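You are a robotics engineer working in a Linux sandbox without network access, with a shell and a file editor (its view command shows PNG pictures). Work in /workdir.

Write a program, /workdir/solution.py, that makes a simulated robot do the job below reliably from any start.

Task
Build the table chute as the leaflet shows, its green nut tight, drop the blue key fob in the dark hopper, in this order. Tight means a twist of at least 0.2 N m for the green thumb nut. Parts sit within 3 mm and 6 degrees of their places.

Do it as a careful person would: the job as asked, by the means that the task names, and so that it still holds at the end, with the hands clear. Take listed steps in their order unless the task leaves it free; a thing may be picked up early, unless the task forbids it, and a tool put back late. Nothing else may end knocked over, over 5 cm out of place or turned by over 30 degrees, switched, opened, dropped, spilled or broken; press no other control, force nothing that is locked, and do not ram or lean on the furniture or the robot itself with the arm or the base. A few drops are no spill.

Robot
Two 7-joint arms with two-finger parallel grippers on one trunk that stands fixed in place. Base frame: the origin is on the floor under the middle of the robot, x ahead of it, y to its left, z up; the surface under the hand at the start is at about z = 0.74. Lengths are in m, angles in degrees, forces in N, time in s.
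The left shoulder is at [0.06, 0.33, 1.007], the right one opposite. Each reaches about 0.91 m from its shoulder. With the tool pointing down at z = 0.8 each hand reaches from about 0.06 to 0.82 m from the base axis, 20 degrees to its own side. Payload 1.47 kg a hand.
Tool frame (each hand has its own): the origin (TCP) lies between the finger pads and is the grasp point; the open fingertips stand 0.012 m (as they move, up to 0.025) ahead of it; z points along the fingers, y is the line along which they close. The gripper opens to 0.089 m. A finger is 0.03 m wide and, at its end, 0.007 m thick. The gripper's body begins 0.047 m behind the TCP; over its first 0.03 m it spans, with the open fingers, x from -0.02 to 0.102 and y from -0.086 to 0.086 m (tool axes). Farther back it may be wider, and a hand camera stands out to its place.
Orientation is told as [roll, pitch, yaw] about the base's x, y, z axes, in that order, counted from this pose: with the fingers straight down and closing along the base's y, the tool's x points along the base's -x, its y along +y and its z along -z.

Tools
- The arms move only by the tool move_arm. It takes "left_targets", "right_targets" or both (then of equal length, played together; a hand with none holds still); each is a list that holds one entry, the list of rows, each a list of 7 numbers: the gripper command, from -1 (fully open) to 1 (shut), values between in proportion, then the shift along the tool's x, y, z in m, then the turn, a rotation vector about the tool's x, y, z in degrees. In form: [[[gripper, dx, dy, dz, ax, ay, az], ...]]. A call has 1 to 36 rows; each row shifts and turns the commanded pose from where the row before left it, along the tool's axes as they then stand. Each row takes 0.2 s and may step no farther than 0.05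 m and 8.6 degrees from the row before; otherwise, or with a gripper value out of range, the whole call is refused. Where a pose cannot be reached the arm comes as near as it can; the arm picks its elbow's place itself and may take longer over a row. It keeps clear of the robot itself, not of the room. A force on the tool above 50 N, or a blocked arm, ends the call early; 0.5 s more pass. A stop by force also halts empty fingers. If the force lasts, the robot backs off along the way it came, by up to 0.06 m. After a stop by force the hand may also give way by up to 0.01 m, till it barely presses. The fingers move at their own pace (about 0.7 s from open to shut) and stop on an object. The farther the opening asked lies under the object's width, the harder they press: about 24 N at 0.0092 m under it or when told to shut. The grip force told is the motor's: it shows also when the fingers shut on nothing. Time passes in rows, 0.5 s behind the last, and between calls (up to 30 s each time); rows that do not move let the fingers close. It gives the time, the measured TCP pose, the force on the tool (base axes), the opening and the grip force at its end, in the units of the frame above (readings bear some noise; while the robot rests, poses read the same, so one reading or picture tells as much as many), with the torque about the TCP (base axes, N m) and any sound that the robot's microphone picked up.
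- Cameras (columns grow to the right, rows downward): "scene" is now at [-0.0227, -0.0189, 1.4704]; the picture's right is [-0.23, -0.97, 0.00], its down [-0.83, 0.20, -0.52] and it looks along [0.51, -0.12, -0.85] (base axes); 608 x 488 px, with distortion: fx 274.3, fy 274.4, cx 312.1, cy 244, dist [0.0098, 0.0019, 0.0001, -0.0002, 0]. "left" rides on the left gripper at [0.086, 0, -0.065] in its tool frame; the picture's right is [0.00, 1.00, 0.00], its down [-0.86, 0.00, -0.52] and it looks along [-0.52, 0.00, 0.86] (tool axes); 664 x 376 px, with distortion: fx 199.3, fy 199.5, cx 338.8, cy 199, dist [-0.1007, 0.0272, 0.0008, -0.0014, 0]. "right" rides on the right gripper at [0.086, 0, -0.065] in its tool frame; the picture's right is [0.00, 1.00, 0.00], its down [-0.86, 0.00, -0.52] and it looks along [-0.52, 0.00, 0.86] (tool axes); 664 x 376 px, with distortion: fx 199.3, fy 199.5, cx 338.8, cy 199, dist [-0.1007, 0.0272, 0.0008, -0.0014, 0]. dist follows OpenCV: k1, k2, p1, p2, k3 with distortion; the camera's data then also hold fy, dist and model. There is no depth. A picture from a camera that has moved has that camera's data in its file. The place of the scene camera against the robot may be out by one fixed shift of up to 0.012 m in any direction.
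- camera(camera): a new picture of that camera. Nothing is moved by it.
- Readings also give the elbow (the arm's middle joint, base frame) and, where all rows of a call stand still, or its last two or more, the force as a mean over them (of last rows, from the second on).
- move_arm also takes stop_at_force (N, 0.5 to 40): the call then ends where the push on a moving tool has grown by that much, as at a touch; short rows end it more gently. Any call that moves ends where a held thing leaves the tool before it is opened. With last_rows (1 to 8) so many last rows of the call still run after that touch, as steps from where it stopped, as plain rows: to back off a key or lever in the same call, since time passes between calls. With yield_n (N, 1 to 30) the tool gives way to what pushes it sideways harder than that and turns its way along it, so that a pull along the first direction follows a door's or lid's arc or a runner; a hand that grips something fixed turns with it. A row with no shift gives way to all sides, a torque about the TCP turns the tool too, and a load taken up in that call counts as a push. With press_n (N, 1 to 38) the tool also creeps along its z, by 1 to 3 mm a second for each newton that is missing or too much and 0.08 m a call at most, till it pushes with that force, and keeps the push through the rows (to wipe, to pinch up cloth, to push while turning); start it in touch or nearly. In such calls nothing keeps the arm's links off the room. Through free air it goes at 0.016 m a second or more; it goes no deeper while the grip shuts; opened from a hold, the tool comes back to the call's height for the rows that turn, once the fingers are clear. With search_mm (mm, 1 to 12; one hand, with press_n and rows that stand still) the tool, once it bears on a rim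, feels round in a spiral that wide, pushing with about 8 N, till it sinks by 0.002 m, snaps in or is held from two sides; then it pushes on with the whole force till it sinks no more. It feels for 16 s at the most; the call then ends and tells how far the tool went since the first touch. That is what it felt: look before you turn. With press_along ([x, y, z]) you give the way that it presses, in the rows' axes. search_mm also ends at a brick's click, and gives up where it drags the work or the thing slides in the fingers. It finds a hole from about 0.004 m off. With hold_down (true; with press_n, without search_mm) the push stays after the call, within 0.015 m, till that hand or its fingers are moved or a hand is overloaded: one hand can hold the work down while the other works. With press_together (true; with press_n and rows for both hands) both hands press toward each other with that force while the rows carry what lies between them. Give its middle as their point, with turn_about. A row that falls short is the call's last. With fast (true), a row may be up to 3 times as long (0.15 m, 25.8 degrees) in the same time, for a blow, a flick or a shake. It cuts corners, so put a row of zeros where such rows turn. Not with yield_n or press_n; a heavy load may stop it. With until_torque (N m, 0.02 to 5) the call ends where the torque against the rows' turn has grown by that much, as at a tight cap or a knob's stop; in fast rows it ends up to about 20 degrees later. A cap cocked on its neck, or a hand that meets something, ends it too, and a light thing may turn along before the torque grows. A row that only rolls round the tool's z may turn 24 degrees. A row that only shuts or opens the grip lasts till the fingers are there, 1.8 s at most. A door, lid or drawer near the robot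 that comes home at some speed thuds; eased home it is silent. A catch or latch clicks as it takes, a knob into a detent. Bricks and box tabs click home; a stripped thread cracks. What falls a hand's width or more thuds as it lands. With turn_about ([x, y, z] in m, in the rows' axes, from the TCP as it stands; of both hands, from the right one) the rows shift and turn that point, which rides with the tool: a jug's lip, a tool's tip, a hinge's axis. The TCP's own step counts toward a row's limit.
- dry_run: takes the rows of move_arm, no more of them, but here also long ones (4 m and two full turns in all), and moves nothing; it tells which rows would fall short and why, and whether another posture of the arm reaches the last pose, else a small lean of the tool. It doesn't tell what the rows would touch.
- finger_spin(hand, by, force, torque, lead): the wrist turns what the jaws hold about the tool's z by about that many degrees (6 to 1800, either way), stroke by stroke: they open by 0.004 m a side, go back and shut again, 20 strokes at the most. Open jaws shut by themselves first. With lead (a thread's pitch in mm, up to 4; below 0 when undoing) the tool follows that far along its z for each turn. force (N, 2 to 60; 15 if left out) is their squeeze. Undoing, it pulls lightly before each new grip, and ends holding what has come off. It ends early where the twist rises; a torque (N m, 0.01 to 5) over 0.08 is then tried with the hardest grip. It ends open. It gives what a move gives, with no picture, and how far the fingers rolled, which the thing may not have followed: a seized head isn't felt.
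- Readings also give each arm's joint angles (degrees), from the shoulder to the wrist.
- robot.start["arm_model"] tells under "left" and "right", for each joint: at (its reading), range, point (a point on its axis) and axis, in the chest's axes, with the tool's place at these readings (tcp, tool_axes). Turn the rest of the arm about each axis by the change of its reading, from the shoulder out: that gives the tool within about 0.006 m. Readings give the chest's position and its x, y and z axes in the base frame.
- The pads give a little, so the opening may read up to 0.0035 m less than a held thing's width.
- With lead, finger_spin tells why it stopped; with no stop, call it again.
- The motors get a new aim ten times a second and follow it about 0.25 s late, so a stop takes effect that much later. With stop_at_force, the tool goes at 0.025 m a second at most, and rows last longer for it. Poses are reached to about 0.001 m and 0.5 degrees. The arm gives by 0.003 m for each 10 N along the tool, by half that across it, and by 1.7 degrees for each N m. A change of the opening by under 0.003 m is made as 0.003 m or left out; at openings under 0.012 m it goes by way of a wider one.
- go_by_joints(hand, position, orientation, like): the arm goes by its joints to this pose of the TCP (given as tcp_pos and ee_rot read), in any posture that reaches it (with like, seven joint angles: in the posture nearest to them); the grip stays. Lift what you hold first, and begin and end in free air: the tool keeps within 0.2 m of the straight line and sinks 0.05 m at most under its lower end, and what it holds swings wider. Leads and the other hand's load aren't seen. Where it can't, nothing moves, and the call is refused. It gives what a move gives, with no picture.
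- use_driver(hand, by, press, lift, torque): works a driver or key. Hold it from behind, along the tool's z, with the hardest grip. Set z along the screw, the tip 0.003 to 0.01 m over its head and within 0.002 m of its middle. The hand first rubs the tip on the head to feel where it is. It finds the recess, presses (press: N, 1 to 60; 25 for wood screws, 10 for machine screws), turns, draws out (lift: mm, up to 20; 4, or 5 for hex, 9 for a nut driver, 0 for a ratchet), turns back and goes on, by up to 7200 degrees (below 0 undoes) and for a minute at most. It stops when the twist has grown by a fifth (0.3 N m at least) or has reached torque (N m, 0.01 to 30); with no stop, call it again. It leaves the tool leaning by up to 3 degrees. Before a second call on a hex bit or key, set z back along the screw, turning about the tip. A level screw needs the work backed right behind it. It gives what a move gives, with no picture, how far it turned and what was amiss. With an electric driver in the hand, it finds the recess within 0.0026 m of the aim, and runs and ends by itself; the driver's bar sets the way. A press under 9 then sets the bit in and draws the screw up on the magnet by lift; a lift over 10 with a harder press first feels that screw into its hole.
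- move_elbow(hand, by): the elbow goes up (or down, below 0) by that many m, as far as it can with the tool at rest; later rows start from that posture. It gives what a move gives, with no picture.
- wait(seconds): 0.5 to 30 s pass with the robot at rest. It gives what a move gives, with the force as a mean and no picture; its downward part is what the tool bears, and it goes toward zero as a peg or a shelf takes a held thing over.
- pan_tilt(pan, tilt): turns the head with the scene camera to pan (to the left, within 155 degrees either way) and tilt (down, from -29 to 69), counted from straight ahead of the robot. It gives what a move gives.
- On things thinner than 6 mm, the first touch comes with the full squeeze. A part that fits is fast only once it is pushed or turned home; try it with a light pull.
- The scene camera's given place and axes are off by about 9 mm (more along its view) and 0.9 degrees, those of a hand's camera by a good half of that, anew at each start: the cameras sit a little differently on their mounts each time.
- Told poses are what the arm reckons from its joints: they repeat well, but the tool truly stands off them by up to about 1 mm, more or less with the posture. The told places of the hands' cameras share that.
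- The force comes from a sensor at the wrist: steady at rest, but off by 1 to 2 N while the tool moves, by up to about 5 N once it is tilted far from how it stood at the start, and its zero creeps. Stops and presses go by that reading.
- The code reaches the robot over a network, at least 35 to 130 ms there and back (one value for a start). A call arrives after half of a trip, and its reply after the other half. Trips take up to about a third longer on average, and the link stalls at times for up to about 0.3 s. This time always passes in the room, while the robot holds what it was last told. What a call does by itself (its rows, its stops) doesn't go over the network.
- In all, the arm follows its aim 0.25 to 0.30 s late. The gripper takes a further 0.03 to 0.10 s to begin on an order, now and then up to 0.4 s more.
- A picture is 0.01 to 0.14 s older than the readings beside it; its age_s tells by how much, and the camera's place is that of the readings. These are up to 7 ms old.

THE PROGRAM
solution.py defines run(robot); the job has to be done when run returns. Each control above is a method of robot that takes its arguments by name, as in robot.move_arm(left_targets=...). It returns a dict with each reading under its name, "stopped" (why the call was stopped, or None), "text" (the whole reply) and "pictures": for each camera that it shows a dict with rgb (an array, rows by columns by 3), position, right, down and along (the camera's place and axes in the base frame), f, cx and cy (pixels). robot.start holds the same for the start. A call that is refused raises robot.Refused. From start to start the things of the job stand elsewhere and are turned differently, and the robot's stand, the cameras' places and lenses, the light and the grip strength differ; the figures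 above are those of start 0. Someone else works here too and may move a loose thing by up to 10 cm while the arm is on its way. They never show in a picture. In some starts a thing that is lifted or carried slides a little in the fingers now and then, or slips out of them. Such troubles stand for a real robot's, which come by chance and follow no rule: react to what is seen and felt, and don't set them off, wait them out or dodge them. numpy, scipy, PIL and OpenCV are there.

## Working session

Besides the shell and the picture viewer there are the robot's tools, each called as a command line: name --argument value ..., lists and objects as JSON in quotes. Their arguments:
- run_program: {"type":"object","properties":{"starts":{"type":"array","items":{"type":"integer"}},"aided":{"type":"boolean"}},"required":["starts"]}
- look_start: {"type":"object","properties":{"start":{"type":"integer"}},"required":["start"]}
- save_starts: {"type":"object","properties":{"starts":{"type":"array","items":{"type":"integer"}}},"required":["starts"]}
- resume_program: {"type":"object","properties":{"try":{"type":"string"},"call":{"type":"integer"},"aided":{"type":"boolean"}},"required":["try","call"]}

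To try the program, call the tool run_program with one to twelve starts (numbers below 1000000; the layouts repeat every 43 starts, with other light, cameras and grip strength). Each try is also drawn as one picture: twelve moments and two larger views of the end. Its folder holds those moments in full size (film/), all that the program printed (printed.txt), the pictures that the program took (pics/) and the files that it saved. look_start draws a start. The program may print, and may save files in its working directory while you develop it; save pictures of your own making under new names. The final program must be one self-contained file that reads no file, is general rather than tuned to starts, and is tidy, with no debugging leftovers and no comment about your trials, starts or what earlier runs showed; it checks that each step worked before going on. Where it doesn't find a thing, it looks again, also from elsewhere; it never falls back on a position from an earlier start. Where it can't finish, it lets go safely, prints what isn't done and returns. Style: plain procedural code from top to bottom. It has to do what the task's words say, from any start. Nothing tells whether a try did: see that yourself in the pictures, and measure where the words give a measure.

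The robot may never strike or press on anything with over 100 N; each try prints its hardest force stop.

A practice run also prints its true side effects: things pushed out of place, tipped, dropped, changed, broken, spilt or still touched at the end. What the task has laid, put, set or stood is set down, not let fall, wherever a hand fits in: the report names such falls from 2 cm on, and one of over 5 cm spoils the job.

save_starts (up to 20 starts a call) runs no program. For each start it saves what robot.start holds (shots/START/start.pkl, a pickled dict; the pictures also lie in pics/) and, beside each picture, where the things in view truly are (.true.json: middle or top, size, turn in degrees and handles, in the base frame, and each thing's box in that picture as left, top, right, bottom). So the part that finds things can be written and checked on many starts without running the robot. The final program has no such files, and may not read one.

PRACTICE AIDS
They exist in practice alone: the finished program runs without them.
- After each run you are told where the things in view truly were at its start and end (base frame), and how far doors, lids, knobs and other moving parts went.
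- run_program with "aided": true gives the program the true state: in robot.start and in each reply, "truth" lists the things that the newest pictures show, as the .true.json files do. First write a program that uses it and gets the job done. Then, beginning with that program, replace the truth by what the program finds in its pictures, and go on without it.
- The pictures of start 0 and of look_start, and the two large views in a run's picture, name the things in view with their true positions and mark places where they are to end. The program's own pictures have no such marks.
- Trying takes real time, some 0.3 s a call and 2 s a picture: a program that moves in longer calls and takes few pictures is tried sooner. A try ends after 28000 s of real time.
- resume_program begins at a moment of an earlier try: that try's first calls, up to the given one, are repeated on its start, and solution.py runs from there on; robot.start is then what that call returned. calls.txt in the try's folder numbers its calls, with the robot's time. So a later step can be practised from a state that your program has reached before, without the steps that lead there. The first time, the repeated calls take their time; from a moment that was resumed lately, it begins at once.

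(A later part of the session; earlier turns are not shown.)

```bash
cd /workdir; cat src/a_head.py src/f_motion.py src/g_find.py
```

```text
"""Builds the table chute from its leaflet, tightens its nut and drops the key fob in its hopper.

Every thing is a small solid model. The hand cameras fit these models to the edges in their
pictures, a planner picks grips that the arms reach without touching anything else, and each
part is felt home and then looked at before the next one is fetched.
"""
import cv2
import numpy as np
from scipy.optimize import linprog
from scipy.spatial import ConvexHull
from scipy.spatial.transform import Rotation

MM = 0.001
UP = np.array([0.0, 0.0, 1.0])
FINGERS_DOWN = np.diag([-1.0, 1.0, -1.0])
HANDS = ("left", "right")


# ---------------------------------------------------------------- poses (4 x 4 matrices)

def pose_of(place=(0, 0, 0), axes=None):
    pose = np.eye(4)
    pose[:3, 3] = place
    if axes is not None:
        pose[:3, :3] = axes
    return pose


def shift(x=0.0, y=0.0, z=0.0):
    return pose_of((x, y, z))


def turn(axis, degrees):
    c, s = np.cos(np.radians(degrees)), np.sin(np.radians(degrees))
    i, j = {"x": (1, 2), "y": (2, 0), "z": (0, 1)}[axis]
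    pose = np.eye(4)
    pose[i, i], pose[i, j], pose[j, i], pose[j, j] = c, -s, s, c
    return pose


def inverse(pose):
    return pose_of(-pose[:3, :3].T @ pose[:3, 3], pose[:3, :3].T)


def carry(pose, points):
    return points @ pose[:3, :3].T + pose[:3, 3]


def raised(pose, height):
    return shift(z=height) @ pose


def from_step(step):
    """The pose for a shift (m) followed by a rotation vector (rad)."""
    return pose_of(step[:3], cv2.Rodrigues(np.array(step[3:6], float))[0])


def to_step(pose):
    return np.r_[pose[:3, 3], Rotation.from_matrix(pose[:3, :3]).as_rotvec()]


def apart(a, b):
    """Distance (m) and angle (degrees) between two poses."""
    step = to_step(inverse(a) @ b)
    return np.linalg.norm(step[:3]), np.degrees(np.linalg.norm(step[3:]))


def heading(pose):
    return np.degrees(np.arctan2(pose[1, 0], pose[0, 0]))


def unit(vectors):
    return vectors / np.maximum(np.linalg.norm(vectors, axis=-1, keepdims=True), 1e-12)


# ---------------------------------------------------------------- moving a hand

OPEN = 89.0
SIDE = {"left": 1, "right": -1}
GIVE = 0.65 * MM                # how far a press drives the aim past the tool, for each newton
ARMS, GRIPS, READING = {}, {}, {}
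AIMS = {}                       # the commanded pose of each tool; rows count from there
BUSY = {"hand": "right"}        # the hand that works; the other one is parked
HELD = {}                       # the name of what the busy hand holds, and its hold on it


def note(reply):
    READING.update(reply)
    return reply


def tool_of(hand):
    spin = Rotation.from_euler("xyz", READING[hand + "_ee_rot"], degrees=True)
    return pose_of(READING[hand + "_tcp_pos"], spin.as_matrix() @ FINGERS_DOWN)


def joints_of(hand):
    return np.array(READING[hand + "_joint angles"], float)


def width_of(hand):
    return READING[hand + "_grip_width"] / MM


def force_of(hand):
    return np.array(READING[hand + "_force"], float)


def between(start, end, share):
    """The pose at this share of the straight way from start to end."""
    return start @ from_step(share * to_step(inverse(start) @ end))


def row(hand, step=np.zeros(6)):
    return [float(1 - 2 * GRIPS[hand] / OPEN), *map(float, step[:3]), *map(float, np.degrees(step[3:]))]


def send(robot, hand, rows, **guards):
    return note(robot.move_arm(**{hand + "_targets": [rows]}, **guards))


def glide(robot, hand, *targets, pace=0.045, **guards):
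    """Moves the tool on straight lines through the targets; tells whether it got there unstopped."""
    poses = [AIMS[hand]]
    for target in targets:
        start = poses[-1]
        distance, angle = apart(start, target)
        count = int(max(distance / pace, angle / 8)) + 1
        poses += [between(start, target, (k + 1) / count) for k in range(count)]
    rows = [row(hand, to_step(inverse(a) @ b)) for a, b in zip(poses, poses[1:])] + [row(hand)] * bool(targets)
    free = all(not send(robot, hand, rows[first:first + 36], **guards)["stopped"] for first in range(0, len(rows), 36))
    distance, angle = apart(poses[-1], tool_of(hand))
    there = free and distance < 0.006 and angle < 4
    AIMS[hand] = poses[-1] if there else tool_of(hand)
    return there


def swing(robot, hand, target, joints, splits=3):
    """Moves the arm by its joints, in shorter legs if the robot refuses the whole; tells whether it got there."""
    angles = Rotation.from_matrix(target[:3, :3] @ FINGERS_DOWN).as_euler("xyz", degrees=True)
    try:
        reply = note(robot.go_by_joints(hand=hand, position=target[:3, 3].tolist(), orientation=angles.tolist(),
                                        like=joints.tolist()))
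    except robot.Refused:
        halfway = (joints_of(hand) + joints) / 2
        legs = ((arm_poses(ARMS[hand], halfway)[0][0], halfway), (target, joints))
        return splits > 0 and all(swing(robot, hand, *leg, splits - 1) for leg in legs)
    AIMS[hand] = tool_of(hand) if reply["stopped"] else target
    return not reply["stopped"]


def press_down(robot, hand, newtons, **guards):
    send(robot, hand, [row(hand)] * 5, press_n=newtons, press_along=(-tool_of(hand)[2, :3]).tolist(), **guards)
    AIMS[hand] = raised(tool_of(hand), -GIVE * np.clip(force_of(hand)[2], 0, newtons))


def set_grip(robot, hand, width):
    GRIPS[hand] = float(np.clip(width, 0, OPEN))
    send(robot, hand, [row(hand)])


def look(robot, hand):
    return make_view(hand, robot.camera(camera=hand)["pictures"][hand], tool_of(hand), width_of(hand))


def fingers_down(x, y, z, yaw):
    return shift(x, y, z) @ turn("z", yaw) @ pose_of(axes=FINGERS_DOWN)


# ---------------------------------------------------------------- finding the things

TABLE_Z = 0.74
TABLE = (-0.26, 0.38, -0.50, 0.72)      # where things may lie, counted from the plate
SEEN, SURE, CERTAIN = 0.42, 0.55, 0.75  # the support from which on a thing counts as seen, and surely so from afar or close by
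FLOORS = {"plate": PLATE_TOP, "pillar board": BOARD_TOP, "print board": BOARD_TOP, "dish": 3.0}
LEAN_DOUBT = {"guard": 0.02, "dish": 0.02, "sign": 0.15, "fob": 0.15}     # the support that a free tilt has to gain
COLOURS = {"full pillar board": "grey", "full print board": "grey", "guard": "orange", "nut": "green", "sign": "green",
           "fob": "blue", "hopper": "dark", "low section": "dark", "medium section": "dark", "high section": "dark"}


def calibrate(views, names, reaches, with_pads=True):
    """Fits the cameras' mounts and the places of some standing things to all the views together.

    The hands' own open fingers, which stand close to the lenses, tell a shifted camera from a turned one.
    """
    size = 12 + 6 * len(names)
    stiffness, drift = np.zeros((size, size)), np.zeros(size)
    for k in range(0, size, 6):
        stiffness[k:k + 6, k:k + 6] = stiffness_of((6, 6, 6), (0.5, 0.5, 0.5)) if k < 12 else STANDING
    drift[:12] = np.concatenate([to_step(MOUNTS[hand]) for hand in HANDS])
    for reach in reaches:
        parts = []
        for view in views:
            found = [edge_equations(view, MODELS[name], PLACES[name], reach, blockers_for(name)) for name in names]
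            if with_pads and view["width"] > OPEN - 0.6:
                found.append(edge_equations(view, OPEN_PADS, view["tool"], reach + 1, in_hand=True))
            for k, (offsets, weights, thing, camera) in enumerate(found):
                slopes, first = np.zeros((len(offsets), size + 6)), 6 * HANDS.index(view["hand"])
                slopes[:, first:first + 6], slopes[:, 12 + 6 * k:18 + 6 * k] = camera, thing
                parts.append((offsets, weights, slopes[:, :size]))
        step = robust_step(*(np.concatenate(column) for column in zip(*parts)), stiffness, drift, reach)
        drift += step
        for k, hand in enumerate(HANDS):
            MOUNTS[hand] = MOUNTS[hand] @ from_step(step[6 * k:6 * k + 6])
        for k, name in enumerate(names):
            PLACES[name] = nudged(MODELS[name], PLACES[name], step[12 + 6 * k:18 + 6 * k])


def find_plate(views):
    tiles = [shift(x, y, TABLE_Z) @ turn("z", yaw) for x in np.arange(0.3, 0.8, 0.12)
             for y in np.arange(-0.6, 0.3, 0.12) for yaw in (-5, 0, 5)]
    model = MODELS["plate"]
    best = sweep(model, tiles, views, 0.06, 0.008, blur=2.0)[0][1]
    best = sweep(model, [best @ turn("z", yaw) for yaw in range(-4, 5, 2)], views, 0.012, 0.003, blur=2.0)[0][1]
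    PLACES["plate"] = fit(model, best, views, STANDING, reaches=(6, 4, 3))


def unexplained(view, colour):
    """The view with all that the known things explain masked out, for a search by colour or (None) by edges."""
    clear = view["clear"].copy()
    for name, pose in PLACES.items():
        model = MODELS[name]
        if not colour:
            for x, y in visible_edges(view, model, pose)[1]:
                cv2.circle(clear, (int(x + 0.5), int(y + 0.5)), 2, 0, -1)
        for piece in np.split(model["corners"], model["cuts"]):
            if name != "dish" and (name not in FLOORS or colour == "grey" or piece[:, 2].min() > 0):
                piece = carry(inverse(eye_of(view)) @ pose, piece)
                rim = (piece + np.linspace(0, 1, 7)[:, None, None, None] * (piece[:, None] - piece)).reshape(-1, 3)
                if np.sum(rim[:, 2] > 0.03) > 2:
                    cv2.fillConvexPoly(clear, cv2.convexHull(project(view, rim[rim[:, 2] > 0.03]).astype(np.int32)), 0)
    return clear


def table_grid(stride, near):
    """Points that cover the table, and which of them lie close enough to where a thing was."""
    grid = np.mgrid[TABLE[0]:TABLE[1]:stride, TABLE[2]:TABLE[3]:stride, 0:1]
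    floor = carry(PLACES["plate"], grid.reshape(3, -1).T)
    wanted = np.full(len(floor), True) if near is None else np.linalg.norm(floor[:, :2] - near[:2], axis=1) < 0.15 + stride
    return floor, grid.shape[1:3], wanted


def coloured_spots(views, colour, size, height, near):
    """The likeliest places for a blob of this colour and size, as (x, y)."""
    floor, shape, wanted = table_grid(0.004, near)
    total, weight = np.zeros(len(floor)), 0.3
    for view in views:
        clear = unexplained(view, colour)
        nearness = np.minimum(1, (0.5 / np.linalg.norm(floor - eye_of(view)[:3, 3], axis=1)) ** 3)
        for share in (0.3, 0.7):
            pixels = pixels_of(view, floor + share * height * UP)
            counts = nearness * look_up(clear, pixels)
            total, weight = total + counts * look_up(colour_map(view, colour), pixels), weight + counts
    votes = (total / weight).reshape(shape)
    votes = np.subtract(*(cv2.GaussianBlur(votes, (0, 0), share * size / 0.004) for share in (0.3, 0.7)))
    votes[[0, -1]], votes[:, [0, -1]] = 1, 1
    peaks = np.flatnonzero(((votes >= cv2.dilate(votes, np.ones((7, 7)))) & (votes > 0.02) & (votes < 1)).ravel() & wanted)
    peaks = peaks[np.argsort(-votes.ravel()[peaks])][:6]
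    return floor[[peak for peak in peaks if votes.flat[peak] > 0.3 * votes.flat[peaks[0]]], :2]


def nearest_views(views, point, count=5):
    """The views that show a point from closest."""
    round_it = point + box(-1, 1, -1, 1, -1, 1) * 0.015
    showing = [view for view in views if look_up(view["clear"], pixels_of(view, round_it)).sum() > 1]
    return sorted(showing, key=lambda view: np.linalg.norm(eye_of(view)[:3, 3] - point))[:count]


def ground_under(spot):
    """The point under a spot on which a thing would rest: on the table, the plate, a board or in the dish."""
    heights = [TABLE_Z]
    for name, top in FLOORS.items():
        if name in PLACES:
            x, y, _ = carry(inverse(PLACES[name]), np.r_[spot[:2], TABLE_Z])
            if depth_in(BODIES[name], np.array([[x, y, MM]]))[0] < 0:
                heights.append(PLACES[name][2, 3] + top * MM)
    return np.r_[spot[:2], max(heights)]


def set_at(name, pose, ground):
    """A pose on level ground, moved to bring the thing's middle over this point of the ground."""
    return shift(*(ground[:2] - middle_of(name, pose)[:2]), ground[2]) @ pose


def middle_of(name, pose=None):
    return carry(PLACES[name] if pose is None else pose, MODELS[name]["middle"])


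def clearances(name, pose):
    """How high each edge sample of a thing lies over the table or over the low things under it."""
    points, heights = carry(pose, MODELS[name]["points"]), TABLE_Z + np.arange(1, 25) * MM
    columns = (points[:, None] * (1, 1, 0) + heights[:, None] * UP).reshape(-1, 3)
    inside = np.zeros(len(columns), bool)
    for other, place in PLACES.items():
        body, local = BODIES[other], carry(inverse(place), columns)
        close = (np.abs(local - body["middle"]) < body["half"]).all(axis=1) & (other != name)
        inside[close] |= depth_in(body, local[close]) < -0.9 * MM
    gaps = points[:, 2] - np.where(inside.reshape(len(points), -1), heights + MM, TABLE_Z).max(axis=1)
    return np.maximum(gaps, np.percentile(gaps, 1.5))


def rested(name, pose):
    """The pose nearby in which a thing lies lowest on what is under it."""
    x, y, _ = (carry(pose, MODELS[name]["points"]) - middle_of(name, pose)).T
    step = linprog((1, 0, 0), -np.c_[np.ones(len(x)), y, -x], clearances(name, pose),
                   bounds=[(None, None), (-0.5, 0.5), (-0.5, 0.5)]).x
    return nudged(MODELS[name], pose, np.r_[0, 0, step, 0])


def colour_shares(name, pose, views, blockers=(), in_hand=False):
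    """For each view that has the pose in sight, how much of it shows the thing's colour; [1] unless that is a bright one."""
    if COLOURS.get(name) not in ("green", "blue", "orange"):
        return [1.0]
    outlines = [(view, visible_edges(view, MODELS[name], pose, blockers, in_hand)[1]) for view in views]
    return [look_up(colour_map(view, COLOURS[name]), 0.7 * pixels + 0.3 * pixels.mean(axis=0)).mean()
            for view, pixels in outlines if len(pixels) > 5] or [0.0]


def doubt_about(name, pose, views):
    """What speaks against a pose besides its edges: that it is sunk in something, or lacks the thing's bright colour."""
    return min(2 * np.mean(clearances(name, pose) < -2.5 * MM), 0.2) + max(0.5 - max(colour_shares(name, pose, views)), 0)


def settle(name, pose, views, reaches=(5, 3, 2, 2), may_lean=False):
    """Fits a thing at its present height and tilt, and propped up or freely if it may lean; gives (support, pose)."""
    model, blockers = MODELS[name], blockers_for(name)
    views = nearest_views(views, middle_of(name, pose))
    if not views:
        return 0.0, pose
    pose = fit(model, pose, views, ROUND if is_round(name, pose) else STANDING, blockers, reaches)
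    options = [(0, pose)]
    if may_lean and clearances(name, pose).min() < -2 * MM:
        for _ in range(2):
            pose = fit(model, rested(name, pose), views, STANDING, blockers, reaches)
        options.append((0, pose))
    if may_lean or name in ("guard", "dish"):
        options.append((LEAN_DOUBT.get(name, 0.07), fit(model, pose, views, LOOSE, blockers, reaches[:2] + reaches)))
    return max(((support(model, pose, views, blockers) - doubt - (may_lean and doubt_about(name, pose, views)), pose)
                for doubt, pose in options), key=lambda entry: entry[0])


def is_round(name, pose):
    return name in ("nut", "dish") and abs(pose[2, 2]) > 0.99


def is_possible(name, pose, views):
    """Whether a thing at this pose cuts through no other and shows its colour where it is in sight."""
    shares = colour_shares(name, pose, nearest_views(views, middle_of(name, pose)), blockers_for(name))
    return name == "dish" or max(shares) > 0.7 and room_for(MODELS[name], pose, [name, "leaflet", "dish", "table"], 0) > -0.005


def likely_spots(name, views, stance, near):
    """The points of the ground where the thing may be in this stance, by its colour or by its edges, likeliest first."""
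    model = MODELS[name]
    size = np.ptp(carry(stance, model["corners"]), axis=0)
    if name in COLOURS:
        return [ground_under(spot) for spot in coloured_spots(views, COLOURS[name], size[:2].mean(), size[2], near)]
    turned = [turn("z", yaw) @ stance for yaw in range(0, 1 if name == "dish" else 90 if size[2] > size[0] else 180, 15)]
    floor, _, wanted = table_grid(0.08, near)
    bare = [dict(view, maps={1.2: edge_field(view, 1.2) * unexplained(view, None)[..., None]}) for view in views]
    tiles = [sweep(model, [set_at(name, pose, ground) for pose in turned], nearest_views(bare, ground),
                   0.04, 0.004, blur=1.2, samples=60)[0] for ground in map(ground_under, floor[wanted] + (0.04, 0.04, 0))]
    return [ground_under(middle_of(name, pose)) for _, pose in sorted(tiles, key=lambda entry: -entry[0])[:10]]


def sightings(name, views, stance, near):
    """Places where the thing may be in this stance, as (support, pose)."""
    model, coloured = MODELS[name], name in COLOURS
    size = np.ptp(carry(stance, model["corners"]), axis=0)
    yaws = range(0, 360, 6 if size.max() > 0.17 else 10) if coloured else range(0, 90 if size[2] > size[0] else 180, 10)
    turned = [turn("z", yaw) @ stance for yaw in ([0] if is_round(name, stance) else yaws)]
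    span, found = max(0.35 * size[:2].max(), 0.009) if coloured else 0.008, []
    for ground in likely_spots(name, views, stance, near):
        rough = sweep(model, [set_at(name, pose, ground) for pose in turned], nearest_views(views, ground),
                      span, max(span / 9, 0.002), blockers_for(name), 1.5 if coloured else 1.0)
        found += [(*settle(name, pose, views, may_lean=near is not None), pose) for _, pose in rough[:2]]
    found = [entry for entry in found if is_possible(name, entry[1], views)]
    if found and coloured and name != "nut":
        pose = max(found, key=lambda entry: entry[0])[2]
        middle = pose[:3, 3] if name == "hopper" else middle_of(name, pose)
        found += [settle(name, shift(*middle) @ turn("z", yaw) @ shift(*-middle) @ pose, views, may_lean=near is not None)
                  for yaw in (90, 180, 270)]
    return [entry[:2] for entry in found]


def leaning_sightings(name, views, near):
    """Places where the thing may lean on something, as (support, pose)."""
    model, found = MODELS[name], []
    turned = [turn("z", yaw) @ stance for stance in leanings_of(name) for yaw in range(0, 360, 15)]
    for ground in likely_spots(name, views, STANCES[name][1], near)[:2]:
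        close, span = nearest_views(views, ground, 4), max(0.35 * model["radius"], 0.012)
        rough = sweep(model, [set_at(name, pose, ground) for pose in turned], close, span, span / 5, blur=2.0, samples=60)
        for _, pose in rough[:30 if close else 0]:
            pose = fit(model, pose, close, LOOSE, blockers_for(name), (7, 5, 4, 3, 2, 2))
            found.append((support(model, pose, close, blockers_for(name)) - 0.07 - doubt_about(name, pose, close), pose))
    return [entry for entry in found if is_possible(name, entry[1], views)]


def right_way_up(pose, views):
    """The sign's pose, turned over if its white lettering lies in its lower half."""
    middle, balance = MODELS["sign"]["middle"], 0
    face = np.mgrid[-20:21:4, 0:1, -11:12].reshape(3, -1).T * MM
    for view in nearest_views(views, carry(pose, middle)):
        side = np.sign(carry(inverse(pose), eye_of(view)[:3, 3])[1]) * MODELS["sign"]["half"][1]
        balance += look_up(view["image"], pixels_of(view, carry(pose, middle + face + (0, side, 0))))[:, 0] @ face[:, 2]
    return pose if balance > 0 else pose @ turned_over("sign")


def find(name, views, near=None, guesses=()):
    """Looks for a thing at the guessed poses, then in one stance after the other; notes its place if it is there.

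    Near is given with close views of that place, and there the thing may also lean. The nut looks the same
    from both ends, so it keeps the end up that it had in the first guess.
    """
    PLACES.pop(name, None)
    rivals = [other for other in PILLAR_UNDER if name in PILLAR_UNDER and other != name and other not in PLACES]
    guessed = [settle(name, pose, views, may_lean=near is not None) for pose in guesses]
    best, place = max([(SEEN, None)] + guessed, key=lambda entry: entry[0])
    for k, stance in enumerate(STANCES[name] + [None] * (near is not None)):
        if best > (SURE if near is None else CERTAIN) and (name != "guard" or k == 0):
            break
        found = leaning_sightings(name, views, near) if stance is None else sightings(name, views, stance, near)
        for backing, pose in sorted(found, key=lambda entry: -entry[0]):
            if backing > best and all(settle(other, pose, views)[0] < backing for other in rivals):
                best, place = backing, pose
    if place is None:
        return False
    if name in PILLAR_HEIGHT and abs(place[2, 2]) < 0.9:
        along = [settle(name, place @ shift(z=z * MM), views, may_lean=near is not None) for z in range(-24, 25, 6)]
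        place = max([(best, place)] + along, key=lambda entry: entry[0])[1]
    if name == "nut" and place[:3, 2] @ (guesses[0][:3, 2] if guesses else UP) < 0:
        place = place @ turned_over(name)
    PLACES[name] = right_way_up(place, views) if name == "sign" and place[2, 2] < 0.9 else place
    return True


def follow(name, views, least=SEEN):
    """Fits a known thing anew; tells whether it is still about there."""
    backing, pose = settle(name, PLACES[name], views)
    if backing > least:
        PLACES[name] = pose
    return backing > least


def find_board(board, views):
    """Finds a board by its outline with its racks full."""
    known = {name: PLACES.pop(name) for name in (board, *RACKED[board]) if name in PLACES}
    found = find("full " + board, views)
    PLACES.update(known)
    if found:
        PLACES[board] = PLACES.pop("full " + board)
    return found


def find_leaflet(views):
    tiles = [PLACES["plate"] @ shift(0.3, y) @ turn("z", yaw) for y in (-0.16, 0, 0.16) for yaw in range(-21, 22, 3)]
    best = sweep(MODELS["leaflet"], tiles, views, 0.08, 0.008, blur=2.0)[0][1]
    PLACES["leaflet"] = fit(MODELS["leaflet"], best, views, STANDING, reaches=(6, 4, 3, 2))


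def find_the_rest(views):
    """Notes the places of the things that are still missing, and refines all places and the cameras' mounts."""
    for board, racked in RACKED.items():
        if board not in PLACES and find_board(board, views):
            for name, x in racked.items():
                backing, pose = settle(name, PLACES[board] @ shift(x * MM, 0, BOARD_TOP * MM), views, (2,))
                if backing > 0.35:
                    PLACES[name] = pose
    for name in ("guard", "nut", "hopper", "high section", "medium section", "low section", "dish", "sign", "fob",
                 "tall pillar", "medium pillar", "short pillar"):
        if name not in PLACES:
            find(name, views)
    calibrate(views, [name for name in PLACES if name not in ("dish", "guard", "leaflet")], (3, 2, 2))
    for name in {"dish", "guard"} & set(PLACES):
        follow(name, views)
```

```bash
cd /workdir; cat src/h_plan.py
```

```text
# ---------------------------------------------------------------- where the parts belong, and how they are held

ORDER = ("short pillar", "medium pillar", "tall pillar", "low section", "medium section", "high section",
         "hopper", "nut", "guard", "sign", "fob")
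SOCKET_DEPTH, SOCKET_BACK = 14.0, 6.8    # a section's socket: how deep it is, and how far uphill of the middle
STAND_OFF, LIFT = 0.08, 0.04        # a hand looks from so far behind its grip, and lifts by so much
HOVER = 0.012                       # a held part is looked at so high over the mouth of its seat
PITCH, THREAD, TIGHT = 0.001, 0.0055, 0.2       # the nut's pitch, its way down the stud, and its twist when tight
NUT_OPENING, OVER_ARM = 36.0, 0.0035            # between strokes: the opening, and the fingers' height over the hopper's arm
MOST_TILT = 72                      # how far (degrees) the fingers may point away from straight down
FAILED = []                         # the hands and tool poses with which this step has gone wrong


def seat_of(name):
    """A part's place on the plate, and how far it goes in (m)."""
    if name in SOCKET_Y:
        x, y, z, yaw, depth = 0, SOCKET_Y[name], PLATE_TOP, 0, 18
    elif name in PILLAR_UNDER:
        pillar = PILLAR_UNDER[name]
        x, y, yaw, depth = 0, SOCKET_Y[pillar] - SOCKET_BACK, -90, SOCKET_DEPTH
        z = PLATE_TOP + PILLAR_HEIGHT[pillar] - depth
    else:
        x, y, z, yaw, depth = {"hopper": (MAST_X - HOPPER_HOLE, MAST_Y, MAST_TOP, -90, STUD_TOP - MAST_TOP),
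                               "nut": (MAST_X, MAST_Y, MAST_TOP + HOPPER_ARM, 0, STUD_TOP - MAST_TOP - HOPPER_ARM),
                               "guard": (*GUARD_SLOT, PLATE_TOP, 0, 17.5), "sign": (*SIGN_SLOT, PLATE_TOP, -90, 11),
                               "fob": (MAST_X - HOPPER_HOLE, MAST_Y, MAST_TOP + 12, 45, HOPPER_RIM - 12)}[name]
    return shift(x * MM, y * MM, z * MM) @ turn("z", yaw), depth * MM


def hover_over(move):
    """Where the held thing waits over its goal; a section keeps clear of the one below it."""
    aside = 0.004 * PLACES["plate"][:3, 1] * (move["home"] and move["name"] in PILLAR_UNDER)
    return shift(*aside) @ raised(move["goal"], move["rise"])


def likenesses(name):
    """The turns of a part that make no difference to the job."""
    middle = MODELS[name]["middle"]
    if name in SOCKET_Y:
        turns = [turn("z", yaw) @ turn("x", flip) for yaw in range(0, 360, 90) for flip in (0, 180)]
    elif name == "fob":
        turns = [turn("z", yaw) @ turn("x", flip) for yaw in range(0, 360, 45) for flip in (0, 90, 180, 270)]
    else:
        turns = [turn("z", yaw) for yaw in range(0, 360, {"nut": 15, "sign": 180}.get(name, 360))]
    return [shift(*middle) @ pose @ shift(*-middle) for pose in turns]


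def homes_of(name):
    return [PLACES["plate"] @ seat_of(name)[0] @ pose for pose in likenesses(name)]


def pinches_of(name):
    """Where a part can be pinched (mm): (closing axis, width, middle of the pinch, reach past it, demerit)."""
    x, y, z = np.eye(3)
    if name in PILLAR_HEIGHT:
        return [(axis, 19.8, (0, 0, height), past, demerit)
                for end, past, demerit in ((20, 17, 0), (13, 11, 0.7), (13, 2, 2.5), (13, -4, 4))
                for height in (end, PILLAR_HEIGHT[name] - end) for axis in (x, y)]
    if name in PILLAR_UNDER:
        top, length = {"low section": (43, 64.8), "medium section": (47, 64.8), "high section": (66, 68)}[name]
        return ([(y, 55.6, (offset, 0, top - max(offset, 0) / 2), 12, abs(offset) / 15) for offset in (0, -12, 12, -21, 21)]
                + [(y, 55.6, (offset, 0, 18), 12, 2) for offset in (16, -16)]
                + [(y, 2.8, (0, side, top + 5), 9, 5) for side in (26.4, -26.4)]
                + [(x, length, (32.4 - length / 2, side, 22), 12, 4) for side in (20, -20)])
    funnel = [turn("z", yaw)[:3, :3] for yaw in (0, 180, 270)]
    return {"hopper": [(x, 32, (0, along, 7), 5.5, abs(along - HOPPER_HOLE) / 12) for along in (HOPPER_HOLE, 72, 62)]
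                      + [(side @ (0.907, 0, -0.421), 3.3, side @ (35.9, 0, 36), 8, 8) for side in funnel],
            "nut": [(turn("z", yaw)[:3, 0], 27.2, (0, 0, 8), 3.5, 0) for yaw in range(0, 180, 15)],
            "guard": [(x, 58, (0, 0.454 * (along - 54.2), along), 9, 0) for along in (52, 58, 64, 70, 76)]
                     + [(x, 40.2, (0, 0, along), 7, 1.5) for along in (12, 22, 30)],
            "sign": [(x, 60, (0, across, 26), 9, abs(across) / 12) for across in (0, 6, -6, 10, -10)] + [(y, 4.8, (0, 0, 26), 9, 0)],
            "fob": [(y, 5.6, (0, 0, 13), 6, 0), (z, 18.6, (0, 0, 9.3), 4, 0), (x, 44.6, (0, 0, 12), 5, 2)]}[name]


def tilt_of(tool):
    return np.degrees(np.arccos(np.clip(-tool[2, 2], -1, 1)))


def pad_contact(name, hold, width):
    """The area (mm2) in which the lesser pad touches the part."""
    patch = np.mgrid[-15:16, 0:1, fingertip(width) - 34.5:fingertip(width)].reshape(3, -1).T
    return min(np.sum(depth_in(MODELS[name], carry(hold, (patch + (0, side * (width / 2 - 0.8), 0)) * MM)) < 0)
               for side in (1, -1))


def grips_for(name, pose):
    """The ways to hold a thing that lies at this pose. A grip's hold is the tool's pose in the thing's frame."""
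    floor = max(carry(pose, MODELS[name]["corners"])[:, 2].min(), TABLE_Z)
    grips = []
    for across, width, middle, past, demerit in pinches_of(name):
        if abs(pose[2, :3] @ across) > 0.75:
            continue
        first = unit(across[2] * across - UP) if abs(across[2]) < 0.5 else np.array([1.0, 0, 0])
        tips = box(-15.5, 15.5, -width / 2 - 7, width / 2 + 7, fingertip(width), fingertip(width)) * MM
        for angle in np.radians(np.arange(0, 360, 10)):
            along = first * np.cos(angle) + np.cross(across, first) * np.sin(angle)
            tool = pose @ pose_of((middle + along * (past - fingertip(width))) * MM,
                                  np.c_[np.cross(across, along), across, along])
            if tilt_of(tool) > MOST_TILT:
                continue
            sunk = floor + 1.2 * MM - carry(tool, tips)[:, 2].min()
            if sunk > 0 and abs(tool[2, 0]) > 0.1:
                tool = tool @ shift(x=np.clip(sunk / tool[2, 0], -8 * MM, 8 * MM))
                sunk = floor + 1.2 * MM - carry(tool, tips)[:, 2].min()
            for lift in {max(sunk + extra * MM, 0) for extra in ((0, 3, 6.5) if name in ("guard", "sign", "fob") else (0,))}:
                hold = inverse(pose) @ raised(tool, lift)
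                area = pad_contact(name, hold, width)
                if area >= 12:
                    flaw = demerit + 15 / area ** 0.5 - 0.4
                    grips += [{"name": name, "hold": hold @ turn("z", roll), "width": width, "flaw": flaw} for roll in (0, 180)
                              if gap_between(MODELS[name], np.eye(4), hand_model(width + 3), hold @ turn("z", roll), MM) > 0]
    return grips


# ---------------------------------------------------------------- room and reach

def gap_between(model, pose, other, other_pose, enough):
    """The distance between two solids, or enough if it is more than that."""
    gap, to_other = enough, inverse(other_pose) @ pose
    for a, b, to_b in ((other, model, inverse(to_other)), (model, other, to_other)):
        if (np.abs(carry(to_b, a["middle"]) - b["middle"]) > b["half"] + np.abs(to_b[:3, :3]) @ a["half"] + enough).any():
            break
        points = carry(to_b, a["points"])
        points = points[(np.abs(points - b["middle"]) < b["half"] + enough).all(axis=1)]
        if len(points):
            gap = min(gap, depth_in(b, points).min())
    return gap


def room_for(model, pose, skip=(), enough=0.03):
    """How far a solid at this pose is from the table and from all things but those to skip."""
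    gaps = [gap_between(model, pose, BODIES[name], place, enough) for name, place in PLACES.items() if name not in skip]
    return min(gaps + [enough] + [carry(pose, model["corners"])[:, 2].min() - TABLE_Z] * ("table" not in skip))


def forearm_room(hand, joints):
    """How far the wrist and the forearm are from the table and all things."""
    _, elbows, wrists = arm_poses(ARMS[hand], joints)
    points = wrists + np.linspace(0, 0.8, 7)[:, None] * (elbows - wrists)
    gaps = [depth_in(BODIES[name], carry(inverse(place), points)).min() for name, place in PLACES.items()]
    return min(gaps + [points[:, 2].min() - TABLE_Z]) - 0.055


def openings(width):
    """The openings (mm) with which a hand may come to a thing of this width or leave it, widest first."""
    return [min(max(width + extra, 13), OPEN) for extra in (20, 12, 7)]


def reach_cost(hand, tool, ways):
    """What it costs the arm to reach this pose and the ends of the ways that lead to it; inf if it can't."""
    joints, cost = best_posture(ARMS[hand], tool)
    for way in ways:
        if joints is not None:
            cost = max(cost, best_posture(ARMS[hand], shift(*way) @ tool, joints)[1])
    return 0.35 * cost + (tilt_of(tool) / 35) ** 2


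def crowding(hand, tool, grip, way, ways_out):
    """What the nearness of other things costs a hand at a grip, as (cost, opening, way out).

    The shut hand has to pass along the way, and the open one along one of the ways out. With the thing
    already in the hand, the fingers may brush what is beside it.
    """
    name, shut, leeway = grip["name"], hand_model(grip["width"]), 0.003 * bool(HELD)
    joints = best_posture(ARMS[hand], tool)[0]
    best = (np.inf, None, None)
    if room_for(shut, tool, [name]) + leeway < 0.7 * MM or forearm_room(hand, joints) < 0.005:
        return best
    passing = min(room_for(shut, shift(*way * share) @ tool, [name]) for share in (0.15, 0.4, 0.7, 1))
    for k, opening in enumerate(openings(grip["width"])):
        for way_out in ways_out:
            poses = [shift(*way_out * share) @ raised(tool, 0.005) for share in (0, 0.15, 0.35, 0.65, 1)]
            room = min([passing] + [room_for(hand_model(opening), pose, [name]) for pose in poses]) + leeway
            if room > 1.5 * MM:
                best = min(best, (0.5 * k + (5 * MM / room) ** 2, opening, way_out), key=lambda entry: entry[0])
            if room - leeway > 7 * MM:
                return best
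    return best


def ways_back(hand, tool):
    """The straight ways between a grip and the pose from which the hand looks at it."""
    ways = [-STAND_OFF * tool[:3, 2]] + [STAND_OFF * UP] * int(tilt_of(tool) > 5)
    return [way for way in ways if np.isfinite(reach_cost(hand, tool, [way]))]


def stop_cost(hand, grip, pose, rise, known, exact):
    """What it costs to take or leave a thing at this pose, as (cost, opening, way out); by reach alone unless exact."""
    tool = pose @ grip["hold"]
    if tilt_of(tool) > MOST_TILT:
        return np.inf, None, None
    key = (hand, exact, round(grip["width"]), np.round(tool * 1e4).astype(int).tobytes())
    if key not in known:
        cost = reach_cost(hand, tool, [rise * UP])
        cost += 3 * sum(hand == other and np.less(apart(tool, failed), (0.015, 25)).all() for other, failed in FAILED)
        known[key] = (cost, None, None)
        if exact and np.isfinite(cost):
            extra, opening, way = crowding(hand, tool, grip, rise * UP, ways_back(hand, tool))
            known[key] = (cost + extra, opening, way)
    return known[key]


def screwed(axis, degrees):
    """The motion of the nut when it is screwed down by so many degrees about the upright through a point."""
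    return shift(*axis) @ shift(z=-PITCH * degrees / 360) @ turn("z", -degrees) @ shift(*-axis)


def stroke_from(hand, tool):
    """How far (degrees) the hand can screw the nut down from this pose without letting go."""
    joints, axis = best_posture(ARMS[hand], tool)[0], homes_of("nut")[0][:3, 3]
    for degrees in range(0, 180, 15):
        turned = screwed(axis, degrees + 15) @ tool
        posture, cost = best_posture(ARMS[hand], turned, joints)
        if (cost > 7 or np.abs(posture - joints).max() > 30 or forearm_room(hand, posture) < 0.005
                or room_for(hand_model(NUT_OPENING), turned, ["nut"]) < 0.0015):
            return degrees
        joints = posture
    return 180


def seating_cost(hand, grip, goal, known):
    """What it costs to press a part home in a makeshift or slanting grip, or to screw the nut down in short strokes."""
    tool = goal @ grip["hold"]
    if grip["name"] != "nut":
        return max(grip["flaw"] - 2.5, 0) ** 2 / 2 + (max(tilt_of(tool) - 50, 0) / 4) ** 2
    key = (hand, np.round(tool * 1e4).astype(int).tobytes())
    if key not in known:
        known[key] = stroke_from(hand, tool)
    return 180 / known[key] if known[key] >= 30 else np.inf


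def best_goal(hand, grip, goals, known, limit=np.inf, onward=None):
    """The best of the goals, each a (pose, rise), for a thing in this grip, if it costs less than the limit."""
    best = None
    options = [(stop_cost(hand, grip, goal, rise, known, False)[0], k) for k, (goal, rise) in enumerate(goals)]
    for least, k in sorted(options):
        if not least < limit:
            break
        goal, rise = goals[k]
        cost, *going = stop_cost(hand, grip, goal, rise, known, True)
        if cost < limit and onward:
            cost += onward(hand, grip, goal, known)
        if cost < limit:
            best, limit = {**grip, "cost": cost, "hand": hand, "goal": goal, "rise": rise, "going": going}, cost
    return best


def best_move(name, pose, goals, known, onward=None, enough=0.0):
    """The best hand and grip to bring a thing from its pose to one of the goals, or None.

    Onward tells what is still to pay from a goal on. The search ends early at a cost that is low enough.
    """
    best, limit = None, np.inf
    grips = [grip for grip in grips_for(name, pose) if any(tilt_of(goal @ grip["hold"]) <= MOST_TILT for goal, _ in goals)]
    starts = [(grip["flaw"] + 0.3 * (hand != BUSY["hand"]), hand, grip) for grip in grips for hand in HANDS]
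    starts = [(cost + stop_cost(hand, grip, pose, LIFT, known, False)[0], cost, hand, grip) for cost, hand, grip in starts]
    for least, cost, hand, grip in sorted(starts, key=lambda entry: entry[0]):
        if not least < limit or limit < enough:
            break
        if len(goals) == 1 and not best_goal(hand, grip, goals, known, limit - least):
            continue
        taking, *coming = stop_cost(hand, grip, pose, LIFT, known, True)
        move = best_goal(hand, grip, goals, known, limit - cost - taking, onward) if cost + taking < limit else None
        if move:
            limit = cost + taking + move["cost"]
            best = {**move, "cost": limit, "coming": coming}
    return best


# ---------------------------------------------------------------- choosing the next move

EASY = 10.0                         # a move that costs less needs no search for a better way
TABLE_FRONT = -0.22                 # nothing is set down or pushed nearer to the robot, counted from the plate
NUDGE, DISH_WALL = 0.028, 0.061     # how far the dish gives way; how far from its middle shut fingers meet its wall
SHOVED = []                         # the things that have been pushed aside; the dish gives way once at most


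def home_goals(name):
    return [(home, seat_of(name)[1] + HOVER) for home in homes_of(name)]


def lies_level(name, pose):
    return max(pose[2, :3] @ stance[2, :3] for stance in STANCES[name]) > np.cos(np.radians(2))


def move_home(name, pose, known, enough=0.0):
    """The best move that brings a part from this pose straight to its place, or None. A leaning part is held less truly."""
    move = best_move(name, pose, home_goals(name), known, seating_cost, enough)
    leans = name not in ("guard", "fob") and not lies_level(name, pose)
    return move and {**move, "home": True, "cost": move["cost"] + EASY * leans}


def table_stances(name):
    """Ways to set a thing down, in groups: its usual stance, its other ones, tilts from which it tips upright,
    and stances a little over the table, for when the fingers reach it first."""
    tilts = [resting_on(name, -(turn(axis, degrees) @ STANCES[name][0])[2, :3]) for axis in "xy" for degrees in (30, -30, 55, -55)]
    squat = name in ("nut", "hopper", *PILLAR_UNDER)
    stances = STANCES[name][:2 if name == "guard" else None]
    return stances[:1], stances[1:], tilts * squat, [raised(stance, 0.006) for stance in stances]


def on_table(name, pose):
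    return carry(inverse(PLACES["plate"]) @ pose, MODELS[name]["corners"])[:, 0].min() > TABLE_FRONT


def rests_for(name, stances):
    """Goals on the table in these stances, turned all ways, on free spots that are handy for both arms."""
    model, plate = MODELS[name], PLACES["plate"]
    spots = carry(plate, np.mgrid[-0.19:0.2:0.015, -0.38:0.62:0.02, 0:1].reshape(3, -1).T)
    room = np.min([depth_in(BODIES[other], carry(inverse(place), spots + height * UP))
                   for other, place in PLACES.items() if other != name for height in (0.004, 0.03)], axis=0)
    merit = np.minimum(room, model["radius"] + 0.05) - 0.25 * np.linalg.norm(spots[:, :2] - (0.42, 0), axis=1)
    spots = spots[[k for k in np.argsort(-merit) if room[k] > model["half"].min() + 0.025]]
    goals = []
    for turned in (turn("z", yaw) @ stance for stance in stances for yaw in range(0, 360, 45)):
        chosen = []
        for spot in spots:
            if len(chosen) < 2 and all(np.linalg.norm(spot - other) > 0.15 for other in chosen):
                goal = set_at(name, turned, ground_under(spot))
                elsewhere = name not in PLACES or np.greater(apart(goal, PLACES[name]), (0.05, 40)).any()
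                if elsewhere and on_table(name, goal) and room_for(model, goal, [name, "table"]) > 0.02:
                    chosen.append(spot)
                    goals.append((goal, 0.02))
    return goals


def move_by_table(name, known, onward_needed=True):
    """The best move to a rest on the table from which the part can go home, or at least stands better."""
    costs, usual = {}, STANCES[name][0][2, :3]

    def onward(hand, grip, goal, known):
        if goal.tobytes() not in costs:
            move = lies_level(name, goal) and move_home(name, goal, known, EASY / 2)
            turned_up = goal[2, :3] @ usual - PLACES[name][2, :3] @ usual
            costs[goal.tobytes()] = move["cost"] if move else 40 - 5 * turned_up if turned_up > 0.3 else np.inf
        return 3 + costs[goal.tobytes()]

    for stances in table_stances(name):
        move = best_move(name, PLACES[name], rests_for(name, stances), known, onward if onward_needed else None, 2 * EASY)
        if move:
            return {**move, "home": False}
    return None


def goal_for_held(move, keep):
    """Plans anew for the held thing: to the same end if that is to be kept and can be reached, else to a rest."""
    name, hand, grip = move["name"], move["hand"], {**move, "hold": HELD["hold"]}
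    best = None
    if keep and move["home"]:
        best = best_goal(hand, grip, home_goals(name), {}, onward=seating_cost)
    elif keep:
        best = best_goal(hand, grip, [(move["goal"], move["rise"])], {})
    for stances in table_stances(name):
        best = best or best_goal(hand, {**grip, "home": False}, rests_for(name, stances), {})
    return best


def loose_near(name, places):
    """The other loose things that lie near these places, nearest first."""
    gaps = {other: min(np.linalg.norm((middle_of(other) - place)[:2]) for place in places)
            for other in ORDER + ("dish",) if other in PLACES and other not in BUILT + [name]}
    return sorted((other for other in gaps if gaps[other] < 0.17), key=gaps.get)


def taking_cost(name, pose):
    move = best_move(name, pose, [(pose, LIFT)], {}, enough=EASY)
    return move["cost"] if move else np.inf


def shut_in_by(name):
    """A later part that the hands would hardly get at once this one is home, or None."""
    place, home = PLACES[name], homes_of(name)[0]
    for other in loose_near(name, [middle_of(name, home)]):
        if other != "dish":
            PLACES[name] = home
            later = taking_cost(other, PLACES[other])
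            PLACES[name] = place
            if later > EASY and later > taking_cost(other, PLACES[other]) + 3:
                return other
    return None


def in_the_way(name, cost):
    """The loose thing without which a part could go home for much less than this cost, or None."""
    for other in loose_near(name, [middle_of(name), middle_of(name, homes_of(name)[0])]):
        place = PLACES.pop(other)
        move = move_home(name, PLACES[name], {}, EASY) or cost == np.inf and move_by_table(name, {})
        PLACES[other] = place
        if move and move["cost"] + 6 < cost:
            return other
    return None


def best_shove(name, tools, way, slack, length):
    """The best hand and tool pose for shut fingers to come up to a thing by the slack and push it on, or None."""
    options, push = [], way * (slack + length)
    for tool in tools:
        if min(room_for(hand_model(0), shift(*push * share) @ tool, [name]) for share in (0, 0.5, 1)) > 0.7 * MM:
            for hand in HANDS:
                cost = reach_cost(hand, tool, [push, STAND_OFF * UP])
                if np.isfinite(cost):
                    extra, _, way_out = crowding(hand, raised(tool, 0.005), {"name": name, "width": 0}, push, ways_back(hand, tool))
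                    options.append({"name": name, "hand": hand, "tool": tool, "way": way, "slack": slack, "length": length,
                                    "way out": way_out, "cost": cost + extra})
    return min((option for option in options if np.isfinite(option["cost"])), key=lambda option: option["cost"], default=None)


def shove_dish(name):
    """The push against its inner wall that slides the dish a little away from where a part lies or belongs, or None."""
    ends = [middle_of(name), middle_of(name, homes_of(name)[0])]
    away = unit(min(((middle_of("dish") - end) * (1, 1, 0) for end in ends), key=np.linalg.norm))
    way = max((turn("z", yaw)[:3, :3] @ away for yaw in (0, 20, -20, 40, -40)),
              key=lambda way: room_for(BODIES["dish"], shift(*way * NUDGE) @ PLACES["dish"], ["dish", "plate", "table"], 0.005))
    x, y, z = middle_of("dish") + way * 0.035 + (0, 0, fingertip(0) * MM - 0.024)
    tools = [fingers_down(x, y, z, np.degrees(np.arctan2(way[1], way[0])) + side) for side in (90, -90)]
    return best_shove("dish", tools, way, DISH_WALL - 0.035, NUDGE)


def poised_behind(name, tool, way):
    """The tool pose, moved to bring its shut fingertips just over the ground and just behind a thing, seen along a way."""
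    tips = carry(tool, box(-15.5, 15.5, -7, 7, fingertip(0), fingertip(0)) * MM)
    tip, lowest = np.r_[tips[:, :2].mean(axis=0), tips[:, 2].min()], carry(PLACES[name], MODELS[name]["corners"])[:, 2].min()
    for back in np.arange(0.012, 0.12, 0.004):
        x, y, z = ground_under(middle_of(name) - back * way)
        poised = shift(*np.array([x, y, max(z, lowest) + 1.5 * MM]) - tip) @ tool
        if gap_between(MODELS[name], PLACES[name], hand_model(0), poised, 0.004) > 0.003:
            break
    return poised


def shove_free(name):
    """The push that brings a part out to where it can be gripped or, failing that, farther from the chute; or None."""
    place, runs = PLACES[name], []
    least = min(room_for(MODELS[name], raised(place, 0.002), [name, "table"]), MM) - MM
    for way in (turn("z", yaw)[:3, 0] for yaw in range(0, 360, 30)):
        for length in np.arange(0.01, 0.061, 0.01):
            end = shift(*way * length) @ place
            if room_for(MODELS[name], raised(end, 0.002), [name, "table"]) < least or not (on_table(name, end) or way[0] > 0.4):
                break
            if round(length / 0.01) % 2 == 0:
                off_chute = abs(carry(inverse(PLACES["plate"]), middle_of(name, end))[0])
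                runs.append((min(taking_cost(name, end), 30) - 40 * min(off_chute, 0.12) - 40 * length, length, way))
    for _, length, way in sorted(runs, key=lambda entry: entry[0]):
        for tilt in (0, 25, 45, 60):
            tools = [turn("z", yaw) @ turn("y", tilt) @ fingers_down(0, 0, 0, roll)
                     for yaw in range(0, 360, 30) for roll in range(0, 360 if tilt else 1, 90)]
            shove = best_shove(name, [poised_behind(name, tool, way) for tool in tools], way, 0.005, length)
            if shove:
                return shove
    return None


def next_move(name):
    """The move that brings a part home or, where that is hard, the move or push that makes it easier; or None."""
    other = shut_in_by(name)
    aside = other and move_by_table(other, {}, False)
    if aside:
        return aside
    known = {}
    move = move_home(name, PLACES[name], known)
    if move is None or move["cost"] > EASY:
        options = [option for option in (move, move_by_table(name, known)) if option]
        move = min(options, key=lambda option: option["cost"], default=None)
        other = in_the_way(name, move["cost"] if move else np.inf)
        if other == "dish":
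            aside = other not in SHOVED and shove_dish(name)
        elif other:
            aside = move_by_table(other, {}, False)
    return aside or move or move_by_table(name, known, False) or SHOVED.count(name) < 4 and shove_free(name) or None
```

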